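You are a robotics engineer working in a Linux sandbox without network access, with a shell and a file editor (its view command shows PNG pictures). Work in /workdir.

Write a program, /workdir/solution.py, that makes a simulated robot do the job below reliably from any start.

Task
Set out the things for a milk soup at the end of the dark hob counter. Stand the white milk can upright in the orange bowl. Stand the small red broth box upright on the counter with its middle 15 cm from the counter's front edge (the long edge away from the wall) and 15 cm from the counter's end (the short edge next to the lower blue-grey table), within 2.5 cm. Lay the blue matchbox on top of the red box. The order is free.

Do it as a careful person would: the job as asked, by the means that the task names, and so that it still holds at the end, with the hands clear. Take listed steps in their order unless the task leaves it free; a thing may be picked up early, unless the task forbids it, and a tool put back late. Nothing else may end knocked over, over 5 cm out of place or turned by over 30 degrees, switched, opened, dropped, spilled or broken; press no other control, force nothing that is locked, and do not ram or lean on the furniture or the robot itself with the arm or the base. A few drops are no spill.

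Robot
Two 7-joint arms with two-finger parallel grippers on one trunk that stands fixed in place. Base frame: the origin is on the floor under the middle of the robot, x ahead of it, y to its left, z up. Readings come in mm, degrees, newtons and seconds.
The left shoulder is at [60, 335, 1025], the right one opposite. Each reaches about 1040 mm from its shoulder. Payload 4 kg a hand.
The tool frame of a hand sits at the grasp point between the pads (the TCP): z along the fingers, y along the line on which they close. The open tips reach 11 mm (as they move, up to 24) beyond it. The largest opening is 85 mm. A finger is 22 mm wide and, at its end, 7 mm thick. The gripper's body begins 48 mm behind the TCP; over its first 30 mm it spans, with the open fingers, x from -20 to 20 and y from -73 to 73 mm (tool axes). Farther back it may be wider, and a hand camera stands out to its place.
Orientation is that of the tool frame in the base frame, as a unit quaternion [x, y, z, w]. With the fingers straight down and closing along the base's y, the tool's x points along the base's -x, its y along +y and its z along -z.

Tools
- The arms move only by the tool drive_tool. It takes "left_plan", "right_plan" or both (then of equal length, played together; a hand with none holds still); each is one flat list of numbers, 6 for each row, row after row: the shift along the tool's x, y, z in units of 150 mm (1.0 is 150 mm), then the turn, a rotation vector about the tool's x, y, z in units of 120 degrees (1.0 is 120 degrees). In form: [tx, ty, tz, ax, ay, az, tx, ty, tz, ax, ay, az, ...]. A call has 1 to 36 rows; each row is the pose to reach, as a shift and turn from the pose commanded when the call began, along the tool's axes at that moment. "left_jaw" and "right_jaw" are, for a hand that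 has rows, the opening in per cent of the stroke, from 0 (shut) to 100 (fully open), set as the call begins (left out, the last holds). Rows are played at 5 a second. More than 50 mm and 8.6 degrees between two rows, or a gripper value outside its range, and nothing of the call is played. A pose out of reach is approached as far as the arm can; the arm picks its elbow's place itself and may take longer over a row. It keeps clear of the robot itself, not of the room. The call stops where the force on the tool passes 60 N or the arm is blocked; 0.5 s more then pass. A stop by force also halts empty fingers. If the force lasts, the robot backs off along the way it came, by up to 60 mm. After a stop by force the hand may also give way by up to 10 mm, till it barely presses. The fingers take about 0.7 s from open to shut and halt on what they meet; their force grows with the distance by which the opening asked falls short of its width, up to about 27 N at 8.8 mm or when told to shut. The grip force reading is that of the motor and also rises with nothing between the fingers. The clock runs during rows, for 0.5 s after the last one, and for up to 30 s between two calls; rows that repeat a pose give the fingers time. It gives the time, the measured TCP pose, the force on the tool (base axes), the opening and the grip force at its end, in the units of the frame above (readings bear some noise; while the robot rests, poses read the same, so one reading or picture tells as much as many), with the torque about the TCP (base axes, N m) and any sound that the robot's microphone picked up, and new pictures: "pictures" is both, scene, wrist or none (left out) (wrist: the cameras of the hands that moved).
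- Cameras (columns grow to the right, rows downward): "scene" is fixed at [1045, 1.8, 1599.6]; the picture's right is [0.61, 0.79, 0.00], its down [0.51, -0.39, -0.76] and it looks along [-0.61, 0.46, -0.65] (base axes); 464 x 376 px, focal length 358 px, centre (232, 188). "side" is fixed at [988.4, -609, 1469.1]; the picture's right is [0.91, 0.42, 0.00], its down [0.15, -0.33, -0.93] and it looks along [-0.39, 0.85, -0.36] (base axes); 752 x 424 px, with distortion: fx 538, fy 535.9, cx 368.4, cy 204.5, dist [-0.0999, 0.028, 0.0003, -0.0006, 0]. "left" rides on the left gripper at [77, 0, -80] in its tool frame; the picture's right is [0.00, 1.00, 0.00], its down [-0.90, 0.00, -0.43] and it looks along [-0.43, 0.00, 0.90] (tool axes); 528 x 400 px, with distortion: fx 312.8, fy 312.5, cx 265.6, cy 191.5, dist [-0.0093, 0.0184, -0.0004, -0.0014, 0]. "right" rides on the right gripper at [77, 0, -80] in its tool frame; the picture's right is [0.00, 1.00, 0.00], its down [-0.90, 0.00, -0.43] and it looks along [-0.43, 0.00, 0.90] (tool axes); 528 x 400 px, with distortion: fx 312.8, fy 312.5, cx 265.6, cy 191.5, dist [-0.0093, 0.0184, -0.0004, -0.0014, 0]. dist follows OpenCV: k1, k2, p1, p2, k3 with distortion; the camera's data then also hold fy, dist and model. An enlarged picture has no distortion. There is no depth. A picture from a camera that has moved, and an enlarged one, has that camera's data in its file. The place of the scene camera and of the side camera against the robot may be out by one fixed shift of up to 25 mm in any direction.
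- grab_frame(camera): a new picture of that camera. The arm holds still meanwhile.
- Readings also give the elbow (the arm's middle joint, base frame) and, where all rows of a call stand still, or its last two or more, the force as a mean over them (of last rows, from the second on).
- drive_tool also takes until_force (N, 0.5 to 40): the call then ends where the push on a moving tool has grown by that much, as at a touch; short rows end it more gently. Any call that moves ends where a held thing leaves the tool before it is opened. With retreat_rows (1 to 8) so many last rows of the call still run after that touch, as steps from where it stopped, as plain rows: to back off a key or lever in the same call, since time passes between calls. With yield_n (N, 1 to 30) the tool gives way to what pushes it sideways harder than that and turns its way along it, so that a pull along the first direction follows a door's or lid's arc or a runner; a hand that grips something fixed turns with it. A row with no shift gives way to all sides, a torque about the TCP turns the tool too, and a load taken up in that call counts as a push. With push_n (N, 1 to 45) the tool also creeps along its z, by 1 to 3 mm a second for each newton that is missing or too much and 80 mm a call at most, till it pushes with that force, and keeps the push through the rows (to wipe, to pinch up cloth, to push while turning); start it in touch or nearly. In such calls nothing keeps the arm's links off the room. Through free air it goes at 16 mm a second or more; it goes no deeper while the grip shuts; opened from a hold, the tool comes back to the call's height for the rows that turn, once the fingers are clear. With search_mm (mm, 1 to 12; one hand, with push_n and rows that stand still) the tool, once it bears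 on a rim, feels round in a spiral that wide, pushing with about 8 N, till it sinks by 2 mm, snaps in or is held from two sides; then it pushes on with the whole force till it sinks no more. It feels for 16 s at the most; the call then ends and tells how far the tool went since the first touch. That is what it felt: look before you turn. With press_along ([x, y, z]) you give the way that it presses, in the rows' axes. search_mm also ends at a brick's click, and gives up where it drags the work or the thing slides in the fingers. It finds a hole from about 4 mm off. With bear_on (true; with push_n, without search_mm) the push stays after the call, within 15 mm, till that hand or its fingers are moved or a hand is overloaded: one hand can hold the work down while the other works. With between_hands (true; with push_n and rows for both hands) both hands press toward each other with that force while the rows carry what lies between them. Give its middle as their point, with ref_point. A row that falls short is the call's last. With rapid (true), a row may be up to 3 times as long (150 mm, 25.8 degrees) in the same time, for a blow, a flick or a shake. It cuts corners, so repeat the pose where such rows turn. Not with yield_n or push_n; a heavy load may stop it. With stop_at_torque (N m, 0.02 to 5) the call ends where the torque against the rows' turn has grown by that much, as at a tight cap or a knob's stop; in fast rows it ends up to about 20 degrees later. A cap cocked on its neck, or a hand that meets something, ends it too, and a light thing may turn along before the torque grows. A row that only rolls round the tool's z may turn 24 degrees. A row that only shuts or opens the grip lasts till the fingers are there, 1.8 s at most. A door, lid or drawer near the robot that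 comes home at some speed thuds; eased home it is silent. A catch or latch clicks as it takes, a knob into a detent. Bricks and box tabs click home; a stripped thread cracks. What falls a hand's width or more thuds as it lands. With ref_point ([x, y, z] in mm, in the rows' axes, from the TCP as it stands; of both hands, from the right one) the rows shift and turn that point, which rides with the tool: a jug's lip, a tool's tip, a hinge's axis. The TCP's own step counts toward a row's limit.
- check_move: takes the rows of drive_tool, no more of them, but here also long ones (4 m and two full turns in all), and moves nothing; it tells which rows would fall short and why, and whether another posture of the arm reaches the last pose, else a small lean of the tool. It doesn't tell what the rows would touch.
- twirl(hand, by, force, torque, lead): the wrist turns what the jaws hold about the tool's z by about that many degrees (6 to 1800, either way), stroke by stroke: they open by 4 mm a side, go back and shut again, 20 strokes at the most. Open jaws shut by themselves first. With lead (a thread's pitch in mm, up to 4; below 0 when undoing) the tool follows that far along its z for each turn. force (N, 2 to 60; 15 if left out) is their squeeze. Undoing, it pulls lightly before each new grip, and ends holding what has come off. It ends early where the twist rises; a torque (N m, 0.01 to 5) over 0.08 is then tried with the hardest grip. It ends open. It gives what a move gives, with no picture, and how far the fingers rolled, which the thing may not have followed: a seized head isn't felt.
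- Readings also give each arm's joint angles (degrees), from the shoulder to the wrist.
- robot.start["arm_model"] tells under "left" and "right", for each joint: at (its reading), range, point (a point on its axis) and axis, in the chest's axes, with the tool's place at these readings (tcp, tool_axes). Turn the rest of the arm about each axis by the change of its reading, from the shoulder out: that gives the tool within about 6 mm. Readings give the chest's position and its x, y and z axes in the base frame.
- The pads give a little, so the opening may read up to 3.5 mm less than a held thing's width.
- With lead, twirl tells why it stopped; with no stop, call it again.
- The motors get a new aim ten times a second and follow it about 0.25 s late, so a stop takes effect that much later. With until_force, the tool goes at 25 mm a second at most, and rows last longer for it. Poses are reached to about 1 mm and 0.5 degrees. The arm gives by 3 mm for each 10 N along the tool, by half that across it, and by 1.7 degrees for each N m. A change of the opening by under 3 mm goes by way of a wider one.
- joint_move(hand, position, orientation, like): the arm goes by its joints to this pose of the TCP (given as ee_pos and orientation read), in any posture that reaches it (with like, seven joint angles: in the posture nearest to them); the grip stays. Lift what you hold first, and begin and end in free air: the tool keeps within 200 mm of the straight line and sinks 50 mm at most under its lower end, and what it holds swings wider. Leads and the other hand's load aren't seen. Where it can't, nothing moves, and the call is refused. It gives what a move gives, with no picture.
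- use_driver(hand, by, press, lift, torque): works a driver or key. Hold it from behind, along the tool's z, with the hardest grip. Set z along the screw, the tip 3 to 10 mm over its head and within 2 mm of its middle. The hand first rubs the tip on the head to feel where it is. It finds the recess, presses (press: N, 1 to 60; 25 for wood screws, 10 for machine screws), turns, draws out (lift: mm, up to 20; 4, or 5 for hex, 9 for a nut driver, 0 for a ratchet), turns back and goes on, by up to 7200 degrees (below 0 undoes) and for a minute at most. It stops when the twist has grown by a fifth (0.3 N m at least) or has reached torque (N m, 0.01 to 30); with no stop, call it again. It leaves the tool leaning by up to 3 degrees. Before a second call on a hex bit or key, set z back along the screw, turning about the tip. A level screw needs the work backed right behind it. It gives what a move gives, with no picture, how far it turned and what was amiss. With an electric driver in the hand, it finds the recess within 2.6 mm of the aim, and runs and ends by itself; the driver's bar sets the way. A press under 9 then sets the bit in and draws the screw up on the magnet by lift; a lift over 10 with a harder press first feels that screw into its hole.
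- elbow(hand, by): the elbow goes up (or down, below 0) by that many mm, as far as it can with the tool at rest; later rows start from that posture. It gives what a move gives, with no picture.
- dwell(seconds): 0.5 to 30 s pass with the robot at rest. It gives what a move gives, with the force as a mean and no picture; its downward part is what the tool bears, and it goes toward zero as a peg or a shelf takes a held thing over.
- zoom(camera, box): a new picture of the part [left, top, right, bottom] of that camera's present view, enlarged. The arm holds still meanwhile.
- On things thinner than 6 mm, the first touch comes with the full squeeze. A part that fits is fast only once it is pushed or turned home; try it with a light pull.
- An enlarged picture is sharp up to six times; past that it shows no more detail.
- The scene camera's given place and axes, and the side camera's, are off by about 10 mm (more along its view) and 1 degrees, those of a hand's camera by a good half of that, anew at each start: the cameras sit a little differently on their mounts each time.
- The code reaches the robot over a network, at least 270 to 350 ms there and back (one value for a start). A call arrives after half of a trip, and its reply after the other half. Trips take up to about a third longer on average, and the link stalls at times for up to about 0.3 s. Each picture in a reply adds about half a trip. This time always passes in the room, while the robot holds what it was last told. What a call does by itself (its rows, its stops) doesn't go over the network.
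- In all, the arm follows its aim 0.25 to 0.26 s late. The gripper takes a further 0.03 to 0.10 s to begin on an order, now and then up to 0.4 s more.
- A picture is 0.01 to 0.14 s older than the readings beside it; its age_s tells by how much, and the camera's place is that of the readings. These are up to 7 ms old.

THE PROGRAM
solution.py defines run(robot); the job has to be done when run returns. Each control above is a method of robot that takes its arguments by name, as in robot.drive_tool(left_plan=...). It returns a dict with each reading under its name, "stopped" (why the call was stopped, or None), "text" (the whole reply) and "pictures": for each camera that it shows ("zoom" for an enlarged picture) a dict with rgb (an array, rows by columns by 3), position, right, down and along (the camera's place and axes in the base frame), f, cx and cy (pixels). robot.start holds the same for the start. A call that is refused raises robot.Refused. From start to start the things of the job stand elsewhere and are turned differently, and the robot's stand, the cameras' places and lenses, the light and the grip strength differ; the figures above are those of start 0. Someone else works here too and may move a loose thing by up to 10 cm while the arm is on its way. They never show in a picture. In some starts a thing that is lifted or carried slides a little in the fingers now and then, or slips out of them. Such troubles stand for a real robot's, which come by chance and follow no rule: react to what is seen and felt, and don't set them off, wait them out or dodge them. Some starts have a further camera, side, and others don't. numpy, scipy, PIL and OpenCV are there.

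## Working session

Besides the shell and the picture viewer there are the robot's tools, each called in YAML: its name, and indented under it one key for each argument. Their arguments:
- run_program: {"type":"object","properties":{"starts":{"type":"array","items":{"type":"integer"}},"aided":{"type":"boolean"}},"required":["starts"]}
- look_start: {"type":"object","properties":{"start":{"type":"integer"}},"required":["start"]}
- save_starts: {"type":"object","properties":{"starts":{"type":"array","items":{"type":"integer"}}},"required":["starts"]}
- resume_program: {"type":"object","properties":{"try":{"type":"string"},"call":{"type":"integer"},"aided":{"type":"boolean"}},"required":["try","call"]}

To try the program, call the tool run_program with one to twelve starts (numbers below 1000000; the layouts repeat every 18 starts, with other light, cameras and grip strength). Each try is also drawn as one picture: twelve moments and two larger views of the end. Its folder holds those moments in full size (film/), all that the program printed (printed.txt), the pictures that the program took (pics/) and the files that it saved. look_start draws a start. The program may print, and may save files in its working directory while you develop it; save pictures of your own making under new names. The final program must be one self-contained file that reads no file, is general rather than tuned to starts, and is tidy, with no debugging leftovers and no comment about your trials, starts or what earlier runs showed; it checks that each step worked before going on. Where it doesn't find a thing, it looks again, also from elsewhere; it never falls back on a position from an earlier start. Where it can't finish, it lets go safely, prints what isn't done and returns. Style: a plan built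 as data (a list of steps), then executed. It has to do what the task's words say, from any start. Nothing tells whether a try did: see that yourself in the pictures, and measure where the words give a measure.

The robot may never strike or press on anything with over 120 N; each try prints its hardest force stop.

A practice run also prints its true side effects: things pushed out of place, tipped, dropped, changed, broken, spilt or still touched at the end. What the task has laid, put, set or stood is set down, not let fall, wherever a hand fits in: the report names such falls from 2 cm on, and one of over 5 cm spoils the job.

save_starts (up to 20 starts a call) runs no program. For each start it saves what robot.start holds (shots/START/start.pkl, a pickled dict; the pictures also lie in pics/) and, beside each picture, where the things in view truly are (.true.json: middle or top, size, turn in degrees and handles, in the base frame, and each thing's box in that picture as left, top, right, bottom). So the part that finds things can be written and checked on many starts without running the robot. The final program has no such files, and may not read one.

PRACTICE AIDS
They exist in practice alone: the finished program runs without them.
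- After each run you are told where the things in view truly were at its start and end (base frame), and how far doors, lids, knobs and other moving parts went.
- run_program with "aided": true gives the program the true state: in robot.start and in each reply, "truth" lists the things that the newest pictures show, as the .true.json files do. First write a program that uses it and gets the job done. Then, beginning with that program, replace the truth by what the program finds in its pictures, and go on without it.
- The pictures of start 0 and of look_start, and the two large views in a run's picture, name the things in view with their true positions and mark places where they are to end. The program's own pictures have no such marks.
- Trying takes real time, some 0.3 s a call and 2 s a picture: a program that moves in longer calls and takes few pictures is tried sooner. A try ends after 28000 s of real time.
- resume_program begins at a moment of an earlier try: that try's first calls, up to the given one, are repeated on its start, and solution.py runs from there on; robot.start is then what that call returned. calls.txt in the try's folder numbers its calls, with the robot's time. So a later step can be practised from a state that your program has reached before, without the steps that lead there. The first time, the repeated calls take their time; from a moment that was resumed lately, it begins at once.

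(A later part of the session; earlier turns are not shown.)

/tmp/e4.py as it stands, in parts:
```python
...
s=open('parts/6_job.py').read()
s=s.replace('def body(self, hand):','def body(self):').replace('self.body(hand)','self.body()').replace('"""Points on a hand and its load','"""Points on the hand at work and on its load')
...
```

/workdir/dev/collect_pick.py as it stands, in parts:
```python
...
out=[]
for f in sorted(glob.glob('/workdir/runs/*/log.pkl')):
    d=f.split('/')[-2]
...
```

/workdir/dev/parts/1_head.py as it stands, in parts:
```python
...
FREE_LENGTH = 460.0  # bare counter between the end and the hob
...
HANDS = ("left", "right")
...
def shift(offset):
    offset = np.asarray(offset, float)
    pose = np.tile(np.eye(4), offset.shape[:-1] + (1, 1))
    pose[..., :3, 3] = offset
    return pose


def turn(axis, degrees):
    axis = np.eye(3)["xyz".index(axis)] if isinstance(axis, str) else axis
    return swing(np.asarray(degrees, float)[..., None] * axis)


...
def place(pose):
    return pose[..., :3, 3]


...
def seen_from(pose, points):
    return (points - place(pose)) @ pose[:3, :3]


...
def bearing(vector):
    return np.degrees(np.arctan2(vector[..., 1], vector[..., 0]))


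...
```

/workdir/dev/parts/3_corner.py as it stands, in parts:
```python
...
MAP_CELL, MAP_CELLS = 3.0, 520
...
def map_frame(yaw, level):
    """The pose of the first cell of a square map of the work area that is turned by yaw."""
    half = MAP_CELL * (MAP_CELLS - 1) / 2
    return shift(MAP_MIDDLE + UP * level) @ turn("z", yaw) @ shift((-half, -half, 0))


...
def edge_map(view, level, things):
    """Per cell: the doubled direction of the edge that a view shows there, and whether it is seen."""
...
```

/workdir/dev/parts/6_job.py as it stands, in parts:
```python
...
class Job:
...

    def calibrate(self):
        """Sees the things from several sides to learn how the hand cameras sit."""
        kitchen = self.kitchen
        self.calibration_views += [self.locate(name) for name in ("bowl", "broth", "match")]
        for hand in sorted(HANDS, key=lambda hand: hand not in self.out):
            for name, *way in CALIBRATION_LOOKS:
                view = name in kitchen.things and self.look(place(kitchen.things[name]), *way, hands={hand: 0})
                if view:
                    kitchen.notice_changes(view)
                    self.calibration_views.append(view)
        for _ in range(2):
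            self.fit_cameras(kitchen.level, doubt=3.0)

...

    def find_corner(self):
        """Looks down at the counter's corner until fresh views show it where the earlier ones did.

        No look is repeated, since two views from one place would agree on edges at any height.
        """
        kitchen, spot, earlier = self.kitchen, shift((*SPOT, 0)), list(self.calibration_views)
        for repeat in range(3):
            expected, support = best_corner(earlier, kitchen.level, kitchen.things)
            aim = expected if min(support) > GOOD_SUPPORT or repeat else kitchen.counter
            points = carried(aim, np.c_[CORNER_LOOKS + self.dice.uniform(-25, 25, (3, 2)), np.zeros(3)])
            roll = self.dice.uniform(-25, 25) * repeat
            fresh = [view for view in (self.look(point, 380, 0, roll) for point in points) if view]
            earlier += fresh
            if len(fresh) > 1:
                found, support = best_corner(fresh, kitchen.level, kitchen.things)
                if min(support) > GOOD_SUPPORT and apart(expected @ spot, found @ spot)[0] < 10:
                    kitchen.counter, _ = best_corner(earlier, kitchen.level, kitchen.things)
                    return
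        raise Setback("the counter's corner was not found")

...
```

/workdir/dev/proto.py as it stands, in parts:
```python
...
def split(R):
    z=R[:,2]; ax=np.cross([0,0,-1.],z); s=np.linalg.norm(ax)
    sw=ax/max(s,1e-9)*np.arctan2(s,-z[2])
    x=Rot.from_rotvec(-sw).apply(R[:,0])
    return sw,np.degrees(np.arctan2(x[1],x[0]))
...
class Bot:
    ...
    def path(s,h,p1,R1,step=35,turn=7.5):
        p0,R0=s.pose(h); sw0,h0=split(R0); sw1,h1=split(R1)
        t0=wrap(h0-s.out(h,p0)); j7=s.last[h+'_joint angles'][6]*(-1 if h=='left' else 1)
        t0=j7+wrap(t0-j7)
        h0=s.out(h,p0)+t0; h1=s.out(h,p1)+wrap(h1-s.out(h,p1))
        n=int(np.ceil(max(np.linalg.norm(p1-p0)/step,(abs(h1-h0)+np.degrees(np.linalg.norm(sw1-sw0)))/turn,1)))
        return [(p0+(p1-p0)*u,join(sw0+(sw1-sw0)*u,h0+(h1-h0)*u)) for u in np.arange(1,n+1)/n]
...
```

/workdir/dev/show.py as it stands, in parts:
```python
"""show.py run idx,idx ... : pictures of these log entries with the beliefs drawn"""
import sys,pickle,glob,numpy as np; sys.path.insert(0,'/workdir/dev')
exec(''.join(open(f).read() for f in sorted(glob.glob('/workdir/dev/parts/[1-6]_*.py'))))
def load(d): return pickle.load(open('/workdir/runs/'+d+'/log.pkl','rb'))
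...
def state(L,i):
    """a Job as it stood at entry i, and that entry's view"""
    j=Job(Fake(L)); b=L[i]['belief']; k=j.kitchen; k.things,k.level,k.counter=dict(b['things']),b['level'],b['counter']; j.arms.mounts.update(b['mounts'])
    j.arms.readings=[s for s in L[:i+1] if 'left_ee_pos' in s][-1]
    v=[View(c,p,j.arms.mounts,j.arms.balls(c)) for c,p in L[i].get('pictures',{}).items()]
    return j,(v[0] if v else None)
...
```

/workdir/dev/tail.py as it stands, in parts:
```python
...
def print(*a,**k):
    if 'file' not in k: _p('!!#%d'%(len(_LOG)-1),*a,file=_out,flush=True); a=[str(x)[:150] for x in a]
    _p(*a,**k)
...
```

View /workdir/pics/t1.png

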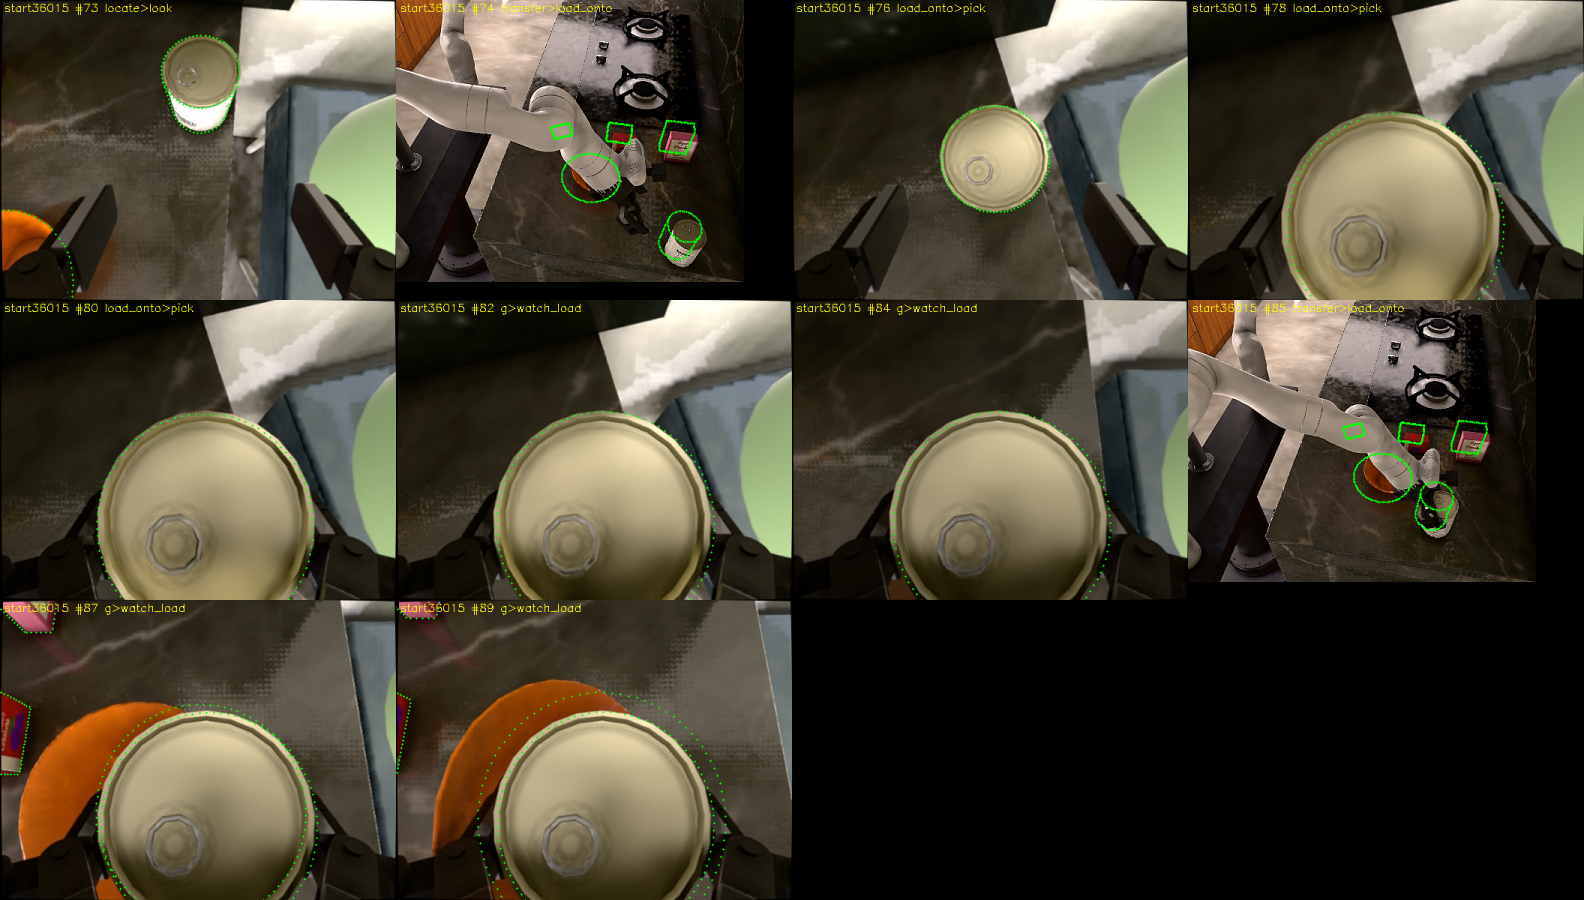

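```bash
cd /workdir/dev; cat > collect_corner.py <<'E'
import sys,os; sys.path.insert(0,'/workdir/dev')
from show import *
os.makedirs('/workdir/dev/corner',exist_ok=True)
for f in sorted(glob.glob('/workdir/runs/*/log.pkl')):
    d=f.split('/')[-2]
    if int(d[:3])<9 or os.path.exists('/workdir/dev/corner/%s.pkl'%d): continue
    L=load(d)
    if 'belief' not in L[-1] or 'truth' not in L[0]: continue
    top=[t for r in L[:20] for t in r.get('truth') or [] if 'end top' in t['name']]
    I=[i for i,r in enumerate(L) if i and r.get('pictures') and 'find_corner' in r['stack']][:9]
    K=[i for i,r in enumerate(L) if i and r.get('pictures') and 'calibrate' in r['stack'] and r['call'][1].get('camera') in HANDS]
    if not top or not I or d=='021_start420445': continue
    C=shift(top[0]['top'])@turn('z',top[0]['yaw']+180)@shift((-290,-230,0))
    j,_=state(L,I[0]); k=j.kitchen; things={n:p for n,p in k.things.items() if n!='can'}
    def M(i):
        _,v=state(L,i); v.mounts=j.arms.mounts; e,s=edge_map(v,k.level,things); return np.float16(e),s>0,place(v.pose)
    pickle.dump(dict(C=C,level=k.level,things=things,calib=[M(i) for i in K],fresh=[M(i) for i in I]),open('/workdir/dev/corner/%s.pkl'%d,'wb'))
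E
time python collect_corner.py; ls corner | wc -l; du -sh corner; python - <<'E'
from show import *
for d in ('022_start31003','022_start36015','022_start32007','022_start694124'):
    e=pickle.load(open('corner/%s.pkl'%d,'rb')); print(d,[seen_from(e['C'],m[2]).round().tolist() for m in e['fresh']])
E
```

```text
59
1.6G	corner
022_start31003 [[208.0, 120.0, 389.0], [102.0, 71.0, 379.0], [147.0, 30.0, 388.0], [211.0, 141.0, 386.0], [144.0, 122.0, 380.0], [169.0, 54.0, 381.0]]
022_start36015 [[192.0, 120.0, 377.0], [0.0, 108.0, 380.0], [100.0, 87.0, 379.0], [157.0, 183.0, 378.0], [39.0, 147.0, 381.0], [63.0, 89.0, 379.0]]
022_start32007 [[189.0, 97.0, 380.0], [-4.0, 84.0, 382.0], [98.0, 66.0, 381.0], [155.0, 183.0, 382.0], [36.0, 146.0, 381.0], [59.0, 89.0, 381.0]]
022_start694124 [[198.0, 126.0, 371.0], [87.0, 74.0, 364.0], [139.0, 35.0, 371.0]]
real	1m14.334s
user	1m12.099s
sys	0m7.646s
```

```bash
cd /workdir/dev; cat > test_corner3.py <<'E'
from show import *
import multiprocessing as mp
def profile(maps,C,level,weights=False):
    """line scores around the true corner at the true yaw"""
    sums=squares=count=0
    for d,s,_ in maps:
        d=np.float32(d); sums,squares,count=sums+d,squares+d[:,None]*d,count+np.float32(s)
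    pairs = count * (count - 0.9)
    agreement = (sums[:, None] * sums - 0.9 * squares) / np.maximum(pairs, 0.1); trust = pairs / (pairs + 1)
    run=int(FREE_LENGTH/MAP_CELL); yaw=bearing(C[:,0])
    along=lambda v,axis: ndimage.uniform_filter1d(v, run, axis, mode="constant", origin=-(run // 2))
    frame, doubled = map_frame(yaw, level), np.float32(turn("z", 2 * yaw)[:2, 0])
    to_map = (np.linalg.inv(map_frame(0, level)) @ frame)[:2, [0, 1, 3]] / (1, 1, MAP_CELL)
    agreed = np.einsum("i,j,ij...", doubled, doubled, agreement).clip(0)
    layers = np.dstack([agreed * np.sign(np.einsum("i,i...", doubled, sums)), trust])
    edges, weight = cv2.split(cv2.warpAffine(layers, to_map, trust.shape, flags=cv2.WARP_INVERSE_MAP | 1))
    front, end = (along(((sign * edges).clip(0) - 0.1) * weight, axis) for axis, sign in enumerate((1, -1)))
    x,y=np.round(seen_from(frame,place(C))[:2]/MAP_CELL).astype(int)
    return front[y,x-40:x+61],end[y-40:y+61,x]
def one(f):
    e=pickle.load(open(f,'rb')); out=[]
    sets=[('calib',e['calib'])]+[('fresh',e['fresh'][i:i+3]) for i in range(0,len(e['fresh'])-2,3)]+[('all',e['calib']+e['fresh'][:3])]
    return [(f.split('/')[-1][:-4],n,*profile(m,e['C'],e['level'])) for n,m in sets]
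if __name__=='__main__':
    R=sum(mp.Pool(2).map(one,sorted(glob.glob('corner/*.pkl'))),[]); pickle.dump(R,open('profiles.pkl','wb'))
    for kind in ('calib','fresh','all'):
        for k,lab in ((2,'front'),(3,'end')):
            P=np.array([r[k] for r in R if r[1]==kind]); true=P[:,37:44].max(1); outer=P[:,:35].max(1); inner=P[:,46:].max(1)
            q=lambda a:np.percentile(a,[0,5,50,95,100]).round(2)
            print(kind,lab,len(P),'true',q(true),'outer',q(outer),'inner',q(inner),'| outer wins',(outer>true).sum(),'inner wins',(inner>true).sum(),
              '| with rule',[(f,int(((outer-f*np.maximum(true,0)>true-f*np.maximum(inner,0))|(inner>true-f*np.maximum(inner,0))).sum())) for f in (.5,1)])
E
time python test_corner3.py
```

```text
calib front 59 true [0.   0.   0.6  0.72 0.74] outer [0.   0.   0.22 0.44 0.48] inner [-0.04 -0.02  0.    0.02  0.03] | outer wins 0 inner wins 0 | with rule [(0.5, 0), (1, 0)]
calib end 59 true [0.02 0.17 0.3  0.5  0.56] outer [0.   0.02 0.12 0.25 0.31] inner [-0.06 -0.04 -0.03  0.01  0.02] | outer wins 3 inner wins 0 | with rule [(0.5, 2), (1, 0)]
fresh front 72 true [0.02 0.35 0.54 0.64 0.66] outer [-0.03  0.02  0.13  0.36  0.4 ] inner [-0.02 -0.01  0.02  0.04  0.05] | outer wins 0 inner wins 1 | with rule [(0.5, 1), (1, 1)]
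fresh end 72 true [0.01 0.05 0.16 0.24 0.36] outer [-0.    0.01  0.05  0.16  0.18] inner [-0.03 -0.03 -0.02  0.    0.01] | outer wins 5 inner wins 0 | with rule [(0.5, 2), (1, 2)]
all front 59 true [0.02 0.59 0.74 0.77 0.79] outer [-0.03  0.02  0.22  0.38  0.4 ] inner [-0.01 -0.    0.01  0.03  0.04] | outer wins 0 inner wins 0 | with rule [(0.5, 0), (1, 0)]
all end 59 true [0.21 0.27 0.39 0.53 0.58] outer [0.   0.03 0.13 0.24 0.28] inner [-0.07 -0.06 -0.03 -0.01  0.03] | outer wins 1 inner wins 0 | with rule [(0.5, 0), (1, 0)]
real	0m4.004s
user	0m6.026s
sys	0m0.829s
```

```bash
cd /workdir; wc -l dev/parts/*; cat dev/build.sh; cat dev/parts/1_head.py dev/parts/2_vision.py
```

```text
  251 dev/parts/1_head.py
  319 dev/parts/2_vision.py
   66 dev/parts/3_corner.py
  133 dev/parts/4_arms.py
  341 dev/parts/5_plan.py
  387 dev/parts/6_job.py
 1497 total
#!/bin/bash
cd /workdir; cat dev/parts/[1-6]_*.py > solution.py; [ "$1" = dev ] && cat dev/tail.py >> solution.py
[ -n "$2" ] && python - "$2" <<'PY'
import sys; s=open('solution.py').read(); open('solution.py','w').write(s.replace('#HOOK',open(sys.argv[1]).read()))
PY
python -c "import ast;ast.parse(open('/workdir/solution.py').read())"; wc -l solution.py
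"""Sets out the things for a milk soup: can in the bowl, broth box on its spot, matchbox on top.

Lengths are in mm and angles in degrees. A pose is a 4 x 4 matrix in the base frame.
The counter's own frame sits in its front corner, with x toward the wall and y along the
front edge, away from the end.
"""
import itertools
from collections import Counter, namedtuple
from functools import lru_cache

import cv2
import numpy as np
from scipy import ndimage
from scipy.optimize import least_squares
from scipy.spatial.transform import Rotation

# ---------------------------------------------------------------- the job and the things

SPOT = (150.0, 150.0)  # the broth box's middle, from the front edge and from the end

# The plan: each step is a method of Job with its arguments.
PREPARATION = [("clear_hands",), ("find_things",), ("calibrate",), ("find_corner",),
               ("locate", "can"), ("feel_counter",)]
TASK = [("put", "can", "bowl"), ("put", "broth", "spot"), ("put", "match", "broth")]
FINISH = [("clear_hands",)]
CARRIERS = {name: where for _, name, where in TASK if where != "spot"}
TRIES, MOVES, ROUNDS = 8, 6, 3  # tries per step, moves per try, rounds through the task
TOLERANCE = {"bowl": 7.0, "spot": 12.0, "broth": 9.0}

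# Ways to look with a hand camera: distance, slant from the vertical and roll.
CLOSE_LOOKS = [(280, 22, 0), (280, 42, 0), (280, 32, 35), (280, 5, -35)]
CALIBRATION_LOOKS = [
    ("bowl", 380, 0, -65), ("agar", 340, 25, 0), ("broth", 270, 0, -70),
    ("match", 360, 35, 0), ("match", 260, 0, 70), ("bowl", 300, 5, 65),
]
CORNER_LOOKS = [(190, 130), (50, 70), (120, 10)]  # places on the counter to look down at

# size: length, width and height. foot: a round thing's radius at its foot.
# colour: hue, its spread and the least saturation. tips: the axes it can tip over about.
Kind = namedtuple("Kind", "label size foot colour tips")
KINDS = {
    "bowl": Kind("orange bowl", (150, 150, 62), 40, (23, 9, 0.62), ""),
    "broth": Kind("red broth box", (70, 30, 50), 0, (2, 9, 0.58), "xy"),
    "match": Kind("blue matchbox", (55, 36, 16), 0, (212, 14, 0.38), "x"),
    "agar": Kind("pink box", (75, 30, 100), 0, (340, 13, 0.28), ""),
    "can": Kind("white milk can", (74, 74, 100), 37, None, "y"),
}
COLOURED = [name for name in KINDS if KINDS[name].colour]
BOWL_FLOOR = 4.0
USUAL_WORKTOP = 900.0  # only the first guess of a height that is then measured
COUNTER_DEPTH = 670.0
FREE_LENGTH = 460.0  # bare counter between the end and the hob
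HOB_HEIGHT = 50.0
TABLE_CLUTTER = 115.0  # how far the things on the lower table may rise above the counter
SAFE_HEIGHT = 135.0  # an empty hand travels this high, over all things wherever they stand
CARRY_HEIGHT, CARRY_MARGIN = 22.0, 12.0  # a load travels this far over the counter and from things
SAG_SHARE = 0.4  # and over things higher by this share of its height, in case it slides in the fingers
LONG_SLIDE = 12.0  # after a longer one it is set down and gripped anew
FRESH_STARTS = 3  # how often a thing's carry is broken off on such grounds

HANDS = ("left", "right")
SIDE = {"left": 1, "right": -1}
UPPER_ARM, FOREARM, WRIST_TO_TCP = 420.8, 314.4, 309.5
PARKED_JOINTS = [-35, 15, 0, 70, 0, 95, 0]
STROKE = 85.0
SHUT_TIPS = 24.0  # how far the shut fingertips reach beyond the tool point
OUT_OF_REACH = 25.0
UP = np.array([0.0, 0.0, 1.0])
HAND_CORNERS = np.array([[-46, 0, -82], [-66, 0, -92], [108, 0, -70]])  # nearest the counter when the hand leans
FINGERS_DOWN = np.diag([1.0, -1.0, -1.0, 1.0])


class Setback(Exception):
    """An action did not work out; the step that asked for it may look again and retry."""


# ---------------------------------------------------------------- geometry

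def shift(offset):
    offset = np.asarray(offset, float)
    pose = np.tile(np.eye(4), offset.shape[:-1] + (1, 1))
    pose[..., :3, 3] = offset
    return pose


def turn(axis, degrees):
    axis = np.eye(3)["xyz".index(axis)] if isinstance(axis, str) else axis
    return swing(np.asarray(degrees, float)[..., None] * axis)


def swing(vector):
    """The pose that only turns, by a rotation vector in degrees."""
    pose = shift(np.zeros(np.shape(vector)))
    pose[..., :3, :3] = Rotation.from_rotvec(vector, degrees=True).as_matrix()
    return pose


def place(pose):
    return pose[..., :3, 3]


def attitude(pose):
    return shift(-place(pose)) @ pose


def carried(pose, points):
    """Points given in the frame of a pose (or of many), in the base frame."""
    return points @ np.swapaxes(pose[..., :3, :3], -1, -2) + place(pose)[..., None, :]


def seen_from(pose, points):
    return (points - place(pose)) @ pose[:3, :3]


def length(vector):
    return np.linalg.norm(vector, axis=-1)


def unit(vector):
    return vector / np.maximum(length(vector), 1e-9)[..., None]


def bearing(vector):
    return np.degrees(np.arctan2(vector[..., 1], vector[..., 0]))


def wrap(degrees):
    return (degrees + 180) % 360 - 180


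def apart(a, b):
    """The distance and the angle between two poses."""
    cosine = (np.einsum("...ij,...ij", a[..., :3, :3], b[..., :3, :3]) - 1) / 2
    return length(place(a) - place(b)), np.degrees(np.arccos(np.clip(cosine, -1, 1)))


def ramp(value, low, high):
    return np.clip((value - low) / (high - low), 0, 1)


def half_size(name):
    return np.array(KINDS[name].size) / 2


def half_height(name, pose):
    """How far a thing reaches below its middle when it is turned like this."""
    half, up = half_size(name), np.abs(pose[2, :3])
    if KINDS[name].foot:
        return half[2] * up[2] + half[0] * length(up[:2])
    return half @ up


def underside(name, pose):
    return pose[2, 3] - half_height(name, pose)


def resting(name, pose, level):
    """The same pose, raised or lowered so that the thing rests at this level."""
    return shift(UP * (level - underside(name, pose))) @ pose


def rest_attitudes(name):
    return [np.eye(4)] + [turn(axis, 90) for axis in KINDS[name].tips]


@lru_cache
def rings(name):
    """The corners of a thing's bottom and top, anticlockwise."""
    half, foot = half_size(name), KINDS[name].foot
    if not foot:
        corners = np.array([[1, 1, 0], [-1, 1, 0], [-1, -1, 0], [1, -1, 0]]) * half
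        return corners - UP * half, corners + UP * half
    circle = turn("z", np.arange(0, 360, 10))[:, :3, 0]
    return circle * foot - UP * half, circle * half + UP * half


def block(low, high, spacing):
    """Points on the faces of a box."""
    axes = [np.linspace(a, b, int(np.ceil(abs(b - a) / spacing)) + 1) for a, b in zip(low, high)]
    points = np.array(list(itertools.product(*axes)))
    return points[(np.isclose(points, low) | np.isclose(points, high)).any(1)]


@lru_cache
def skin(name):
    """Points on a thing's surface."""
    half = half_size(name)
    if not KINDS[name].foot:
        return block(-half, half, 8)
    low, high = rings(name)
    layers = list(np.linspace(low, high, 12))
    if name == "can":
        layers += [ring * (part, part, 1) for ring in (low, high) for part in (0.2, 0.45, 0.72)]
    return np.vstack(layers)


def distance_to(name, pose, points):
    """Signed distance from points to a thing; of the bowl only the upper part counts as hollow."""
    half, foot = half_size(name), KINDS[name].foot
    local = seen_from(pose, points)
    if foot:
        radius, height = length(local[..., :2]), local[..., 2]
        excess = np.stack([radius - half[0], np.abs(height) - half[2]], -1)
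    else:
        excess = np.abs(local) - half
    distance = length(np.maximum(excess, 0)) + np.minimum(excess.max(-1), 0)
    if name == "bowl":
        slope = (half[0] - foot) / (2 * half[2])
        flank = (radius - half[0] - 3 + slope * (half[2] - height)) / np.hypot(1, slope)
        hollow = np.minimum(-flank - 7, height - half[2] + 25)
        distance = np.maximum(distance, np.maximum(flank, hollow))
    return distance


def mismatch(name, a, b):
    """How far a thing's surface in one pose strays from its surface in another."""
    return distance_to(name, a, carried(b, skin(name))).max()


def finger_advance(gap):
    """How far the fingertips have moved forward from their fully open place."""
    return np.sqrt(57.15 ** 2 - (gap / 2 - 4.9) ** 2) - 43.0


@lru_cache
def finger_points(gap):
    y, z = gap / 2, finger_advance(gap)
    finger = np.vstack([
        block((-11, y, z - 3), (11, y + 7.5, z + 11), 7.5),
        block((-11, y, z - 27), (11, y + 13, z - 3), 8),
        block((-19, y + 1, z - 40), (19, y + 15, z - 28), 10),
        block((-15, y + 15, z - 48), (15, y + 31, z - 33), 8),
    ])
    link = block((-15, -6, 0), (15, 6, 0), 15)
    links = [link + p for p in np.linspace((0, y + 26, z - 48), (0, 55 + gap / 10, -68 - gap / 4), 5)]
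    finger = np.vstack([finger] + links)
    return np.vstack([finger, finger * (1, -1, 1)])


@lru_cache
def hand_points(gap):
    """Points on the fingers, gripper body, wrist and cameras, in the tool frame."""
    circle = turn("z", np.arange(0, 360, 30))[:, :3, 0]
    return np.vstack([
        finger_points(gap),
        block((-20, -min(gap / 2, 30), -78), (20, min(gap / 2, 30), -48), 11),
        np.vstack([circle * 46 - UP * z for z in range(82, 311, 25)]),
        block((-66, -20, -142), (-40, 20, -92), 20),
        block((58, -18, -125), (108, 18, -70), 19),
        block((40, -50, -195), (88, 50, -140), 28),
    ])


# ---------------------------------------------------------------- pictures

# match: how well the visible outline agrees with the picture. seen: the share that is visible.
Fit = namedtuple("Fit", "pose match seen score")
NOT_FOUND = Fit(None, 0.0, 0.0, -1.0)
SURE_MATCH, GOOD_MATCH, FAINT_MATCH = 0.75, 0.5, 0.35
MOUNT_DOUBT = 22.0  # how far along its view a camera may sit from its given place
FLAT = np.eye(3)[:2]
QUARTER_TURN = np.array([[0, 1], [-1, 0]])
ZERO, NO_TURN = np.zeros((1, 3)), np.eye(4)[None]


def camera_pose(picture):
    pose = shift(picture["position"])
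    pose[:3, :3] = np.transpose([picture[axis] for axis in ("right", "down", "along")])
    return pose


class View:
    """One picture with its camera; `mounts` holds the corrections of the cameras' poses."""

    def __init__(self, camera, picture, mounts, robot_balls):
        self.camera, self.mounts, self.robot_balls = camera, mounts, robot_balls
        self.focal = picture["f"]
        self.lens = np.array([[self.focal, 0, picture["cx"]],
                              [0, picture.get("fy", self.focal), picture["cy"]], [0, 0, 1.0]])
        self.given = camera_pose(picture)
        distortion = np.array(picture.get("dist", np.zeros(5)), float)
        self.rgb = cv2.undistort(np.ascontiguousarray(picture["rgb"], np.uint8), self.lens, distortion)
        filled = cv2.undistort(np.ones(self.rgb.shape[:2], np.float32), self.lens, distortion)
        self.inside = ndimage.binary_erosion(filled > 0.99, iterations=3)

    @property
    def logs(self):
        return np.log(np.float32(self.rgb) / 255 + 0.04)

    @property
    def pose(self):
        return corrected(self.given, self.mounts.get(self.camera, np.zeros(6)))

    def project(self, points, pose=None):
        """Pixels and depths of points in the base frame."""
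        local = seen_from(self.pose if pose is None else pose, points)
        depth = np.maximum(local[..., 2], 1.0)
        return local[..., :2] / depth[..., None] * self.lens.diagonal()[:2] + self.lens[:2, 2], depth

    def on_level(self, pixel, level):
        pose = self.pose
        ray = pose[:3, :3] @ np.linalg.solve(self.lens, [*pixel, 1.0])
        return place(pose) + ray * (level - pose[2, 3]) / min(ray[2], -1e-3)

    @staticmethod
    def sample(image, pixels, how=cv2.INTER_LINEAR):
        pixels = np.float32(np.clip(pixels, -9, 9999))
        return cv2.remap(image, pixels[..., 0], pixels[..., 1], how, borderValue=0)

    def depth_map(self, things):
        """How near the robot or one of these things comes to the camera at each pixel."""
        balls = [self.robot_balls] + [np.c_[carried(pose, skin(name)), np.full(len(skin(name)), 5)]
                                      for name, pose in things.items()]
        balls = np.vstack(balls)
        pixels, depth = self.project(balls[:, :3])
        nearest = np.full(self.inside.shape, 1e4, np.float32)
        for i in np.argsort(-depth):
            if depth[i] > 25 and np.abs(pixels[i]).max() < 2000:
                radius = int(self.focal * balls[i, 3] / depth[i] + 2)
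                cv2.circle(nearest, (int(pixels[i, 0]), int(pixels[i, 1])), radius, depth[i], -1)
        return nearest * self.inside

    @lru_cache(maxsize=12)
    def cue(self, name, blur=0.0):
        """Per pixel: whiteness and either the thing's colour or, for the can, all colours."""
        if blur:
            return cv2.GaussianBlur(self.cue(name), (0, 0), blur)
        logs = self.logs
        if KINDS[name].colour is None:
            return np.dstack([logs.min(2), logs])
        hue, saturation, value = cv2.split(cv2.cvtColor(np.float32(self.rgb) / 255, cv2.COLOR_RGB2HSV))
        own, spread, least = KINDS[name].colour
        colour = (ramp(np.abs(wrap(hue - own)), spread + 3, spread - 3)
                  * ramp(saturation, least - 0.14, least + 0.14) * ramp(value, 0.12, 0.4))
        return np.dstack([logs.min(2), np.float32(colour)])

    def edges(self, blur):
        logs = cv2.GaussianBlur(self.logs, (0, 0), blur)
        return edge_directions(logs, blur / 2, 0.05 / blur) * self.inside[..., None]


def edge_directions(logs, blur, faint):
    """Per pixel: the direction of the edge there, with its angle doubled; short where the edge is faint."""
    dx, dy = (cv2.Sobel(logs, -1, *order, scale=1 / 8) for order in ((1, 0), (0, 1)))
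    products = np.dstack([(dx * dx - dy * dy).mean(2), 2 * (dx * dy).mean(2), (dx * dx + dy * dy).mean(2)])
    products = cv2.GaussianBlur(products, (0, 0), blur)
    return products[..., :2] / (products[..., 2:] + faint ** 2)


def corrected(camera_pose, mount):
    return camera_pose @ shift(mount[:3]) @ swing(mount[3:])


def outline(view, name, pose, count=96):
    """Points along a thing's outline, their outward normals in the picture, and which are on a lid."""
    low, high = rings(name)
    next_low, next_high = np.roll(low, -1, 0), np.roll(high, -1, 0)
    eye = seen_from(pose, place(view.pose))
    facing = np.sum(np.cross(next_low - low, high - low) * (eye - low), 1) > 0
    edges = [(a, b, False) for a, b in np.stack([low, high], 1)[facing != np.roll(facing, 1)]]
    for ring, following, shown in ((high, next_high, eye[2] > high[0, 2]), (low, next_low, eye[2] < low[0, 2])):
        lid = shown and name == "can"
        edges += [(a, b, lid) for a, b in np.stack([ring, following], 1)[(facing != shown) | lid]]
    starts, ends, on_lid = (np.array(column) for column in zip(*edges))
    first, last = (view.project(carried(pose, points))[0] for points in (starts, ends))
    normals = unit(last - first) @ QUARTER_TURN
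    normals *= np.sign(np.sum(normals * (first - view.project(place(pose))[0]), 1))[:, None]
    run = np.r_[0, np.cumsum(length(last - first) + 1e-6)]
    position = np.interp((np.arange(count) + 0.5) / count * run[-1], run, np.arange(len(run)))
    edge = position.astype(int)
    points = starts[edge] + (ends - starts)[edge] * (position - edge)[:, None]
    return points, normals[edge], on_lid[edge]


def best_nearby(view, name, pose, depth_map, grain, offsets, turns):
    """The best among the poses that differ from this one by an offset and a turn."""
    points, normals, on_lid = outline(view, name, pose)
    poses = (shift(place(pose) + offsets)[:, None] @ (turns @ attitude(pose))).reshape(-1, 4, 4)
    pixels, depth = view.project(carried(poses, points))
    per_mm = view.focal / np.median(depth)
    slack = 1.7 if view.camera in view.mounts else max(1.7, half_size(name)[0] * MOUNT_DOUBT / np.median(depth))
    swell = np.linspace(-1, 1, 2 * int(slack / 1.5) + 3) * (0.5 + slack * per_mm) if grain < 3 else [0]
    pixels = np.vstack([pixels + normals * more for more in swell])
    poses, depth = np.vstack([poses] * len(swell)), np.vstack([depth] * len(swell))
    blur = 2 ** (round(2 * np.log2(np.clip(max(grain, 1) * per_mm, 1.4, 32))) / 2)
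    cue, outward = view.cue(name, 0.7 * blur), normals * 1.5 * blur
    step = view.sample(cue, pixels - outward) - view.sample(cue, pixels + outward)
    paler = np.tanh(step[..., 0] / 0.6)
    if name == "can":  # the shiny lid may be lighter or darker than what lies behind it
        onward = outward @ QUARTER_TURN
        mottle = view.sample(cue, pixels - onward) - view.sample(cue, pixels + onward)
        contrast = np.where(on_lid, np.tanh((length(step[..., 1:]) - length(mottle[..., 1:])) / 0.6), paler)
    else:
        contrast = step[..., 1] if name == "bowl" else np.maximum(step[..., 1], 0.6 * paler - 0.1)
    visible = view.sample(depth_map, pixels, cv2.INTER_NEAREST) > depth + 2
    scores = np.where(visible, contrast, 0.3).mean(1)
    scores -= 1e-5 * length(place(poses) - place(pose))
    best = scores.argmax()
    match = contrast[best, visible[best]].mean() if visible[best].any() else 0.0
    return Fit(poses[best], match, visible[best].mean(), scores[best])


def grid(directions, reach, step):
    steps = np.arange(-round(reach / step), round(reach / step) + 1) * step
    return np.array(list(itertools.product(steps, repeat=len(directions)))) @ directions


def refine(view, name, pose, depth_map, coarsest=4):
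    """Slides and turns a thing on its level until its outline fits best."""
    spins = KINDS[name].foot and abs(pose[2, 2]) > 0.99
    angles = np.zeros(1) if spins else np.degrees(np.arange(-2, 3) / 2 / half_size(name).max())
    for grain in (g for g in (8, 4, 2, 1, 0.5) if g <= coarsest):
        for _ in range(4):
            fit = best_nearby(view, name, pose, depth_map, grain,
                              grid(FLAT, grain, grain / 2), turn("z", angles * grain))
            settled = np.allclose(fit.pose, pose)
            pose = fit.pose
            if settled:
                break
    return fit


def patches(view, name, level):
    """Where, on this level, the largest patches of a thing's colour lie."""
    mask = cv2.morphologyEx(np.uint8(view.cue(name)[..., 1] > 0.45), cv2.MORPH_CLOSE, np.ones((5, 5)))
    _, _, stats, centres = cv2.connectedComponentsWithStats(mask)
    found = []
    for area, centre in sorted(zip(stats[1:, cv2.CC_STAT_AREA], centres[1:].tolist()), reverse=True):
        point = view.on_level(centre, level)
        real_area = area * (view.project(point)[1] / view.focal) ** 2
        if area > 20 and 0.08 < real_area / np.prod(np.sort(KINDS[name].size)[1:]) < 3:
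            found.append(point)
    return found


def search(view, name, seeds, depth_map, attitudes, span):
    """The best fit, in any of these attitudes, near any seed: a point on the level it rests on."""
    found = []
    for rank, rest in enumerate(attitudes):
        headings = [0] if KINDS[name].foot and rank == 0 else range(0, 180, 15)
        rough = [best_nearby(view, name, resting(name, shift(seed) @ turn("z", heading) @ rest, seed[2]),
                             depth_map, 6, grid(FLAT, span, 6), NO_TURN)
                 for seed in seeds for heading in headings]
        for fit in sorted(rough, key=lambda f: -f.score)[:4]:
            found.append(refine(view, name, fit.pose, depth_map))
    return found


def stray_colour(view, name, pose):
    """How much of a thing's colour lies just outside its outline, as a share of the area inside."""
    if KINDS[name].colour is None:
        return 0.0
    pixels, depth = view.project(carried(pose, np.vstack(rings(name))))
    outside = np.ones(view.inside.shape, np.uint8)
    cv2.fillConvexPoly(outside, cv2.convexHull(np.int32(np.clip(pixels, -3000, 3000))), 0)
    away = (cv2.distanceTransform(outside, cv2.DIST_L2, 3) - 1.5) * depth.mean() / view.focal
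    stray = (away > 2) & (away < 22) & (view.cue(name)[..., 1] > 0.55)
    return min(stray.sum() / max((outside == 0).sum(), 1), 0.3)


def right_way_up(view, name, pose, known, depth_map):
    """Of a pose and its upside-down twin, the one that agrees with the thing's print, else with its past."""
    eye = unit(seen_from(pose, place(view.pose)))

    def blank(points):
        """Which of these points on the thing lack its colour; empty if they are mostly hidden."""
        pixels, depth = view.project(carried(pose, points)[None])
        shown = view.sample(depth_map, pixels, cv2.INTER_NEAREST) > depth
        return view.sample(view.cue(name), pixels)[shown & (shown.mean() > 0.6), 1] < 0.3

    evidence = pose[:3, 2] @ known[:3, 2]
    if name == "match":  # the top bears a label, the underside is plain blue
        face = blank(block((-22, -14, 8), (22, 14, 8), 2) * np.sign(eye[2]))
        if face.size and abs(eye[2]) > 0.35:
            evidence = (face.mean() - 0.15) * eye[2]
    elif abs(pose[2, 2]) > 0.5:
        evidence = pose[2, 2]
    elif name == "broth":  # each broad face has a white strip at its left end
        strip = block((26, 15, -18), (31, 15, 18), 3) * (np.sign(eye[1]), np.sign(eye[1]), 1)
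        votes = np.r_[blank(strip), ~blank(strip * (-1, 1, 1))]
        if votes.size and abs(eye[1]) > 0.2:
            evidence = votes.mean() - 0.5
    else:  # a toppled can points away from where it stood
        evidence += pose[:3, 2] @ (place(pose) - place(known)) / 100
    return pose if evidence >= 0 else pose @ turn("x", 180)


class Marks:
    """The edges that a thing shows as it is gripped, by which it is followed if it slides in the fingers."""

    BLURS = (4.0, 2.5, 1.4)

    def __init__(self, view, name, pose, depth_map):
        points = np.reshape(np.meshgrid(*(np.arange(-half, half + 0.1) for half in half_size(name))), (3, -1)).T
        points = points[np.abs(distance_to(name, np.eye(4), points) + 0.3) < 0.6]
        facing = distance_to(name, np.eye(4), points + 4 * unit(seen_from(pose, place(view.pose)) - points)) > 0.2
        pixels, depth = view.project(carried(pose, points[facing])[None])
        shown = view.sample(depth_map, pixels, cv2.INTER_NEAREST)[0] > depth[0] - 4
        edges = [view.sample(view.edges(blur), pixels)[0] for blur in self.BLURS]
        sharpest = np.sort(np.argsort(-length(edges[-1]) * shown)[:max(int(0.3 * shown.sum()), 1)])
        chosen = sharpest[::len(sharpest) // 400 + 1]
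        self.points, self.edges = points[facing][chosen], [edge[chosen] for edge in edges]

    def slide(self, view, pose, tool):
        """How far the thing has slid from this pose, which it can only do along the pads."""
        across = tool[:3, 1]
        ways = np.array([-UP, np.cross(UP, across), across])
        images = [view.edges(blur) for blur in self.BLURS]

        def moved(changes):
            return shift(place(tool) + changes[:, :3] @ ways) @ turn(across, changes[:, 3]) @ shift(-place(tool)) @ pose

        def scores(changes, stage):
            found = view.sample(images[stage], view.project(carried(moved(changes), self.points))[0])
            agreement = np.sum(found * self.edges[stage], (1, 2)) / (np.sum(self.edges[stage] ** 2) + 1e-6)
            return agreement - np.abs(changes) @ (0.001, 0.002, 0.002, 0.002)

        changes = np.array(list(itertools.product(range(-6, 55, 3), np.arange(-9, 10, 1.5), [0], range(-14, 15, 7))))
        fits = []
        for change in changes[np.argsort(-scores(changes, 0))[:8]]:
            for stage, scale in ((1, 1), (1, 1), (1, 1), (2, 0.5), (2, 0.5)):
                nearby = change + grid(np.diag([1.5, 0.7, 0.5, 2.5]) * scale, 1, 1)
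                change = nearby[scores(nearby, stage).argmax()]
            fits.append(change)
        fits = np.array(fits)
        return place(moved(fits)[scores(fits, 2).argmax()]) - place(pose)


def sightings(view, things):
    """For each thing that a view shows whole: (view, name, height over the counter, pixel) of its middle."""
    found = []
    for name, pose in things.items():
        others = {other: where for other, where in things.items() if other != name}
        fit = refine(view, name, pose, view.depth_map(others), 8)
        if fit.seen > 0.85 and fit.match > GOOD_MATCH:
            rim = half_size(name)[2] if name == "bowl" else 0
            found.append((view, name, half_height(name, pose) + rim, view.project(place(fit.pose) + UP * rim)[0]))
    return found


def adjust(seen, worktop, doubt):
    """Camera corrections, the counter's height and the landmarks' places that fit all sightings.

    `doubt` is how far off the given height may be. Gives also each sighting's miss in mm.
    """
    cameras = sorted({view.camera for view, *_ in seen})
    marks = {mark: view.on_level(pixel, worktop + height)[:2] for view, mark, height, pixel in seen}
    spread = np.tile([6, 6, 6, 0.6, 0.6, 0.6], len(cameras))

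    def unpack(x):
        mounts = dict(zip(cameras, x[1:1 + len(spread)].reshape(-1, 6)))
        return mounts, x[0], dict(zip(marks, x[1 + len(spread):].reshape(-1, 2)))

    def misses(x):
        mounts, level, places = unpack(x)
        fixes = {camera: corrected(np.eye(4), mount) for camera, mount in mounts.items()}
        out = []
        for view, mark, height, pixel in seen:
            expected, depth = view.project(np.r_[places[mark], level + height], view.given @ fixes[view.camera])
            out.append((expected - pixel) * depth / view.focal)
        return np.array(out)

    def residuals(x):
        miss = misses(x) / 0.7
        miss /= (1 + length(miss)[:, None] ** 2 / 4) ** 0.25
        return np.r_[miss.ravel(), x[1:1 + len(spread)] / spread, (x[0] - worktop) / doubt]

    start = np.r_[worktop, np.zeros(len(spread)), np.ravel(list(marks.values()))]
    solved = least_squares(residuals, start, x_scale="jac", max_nfev=40).x
    return *unpack(solved), length(misses(solved))
```

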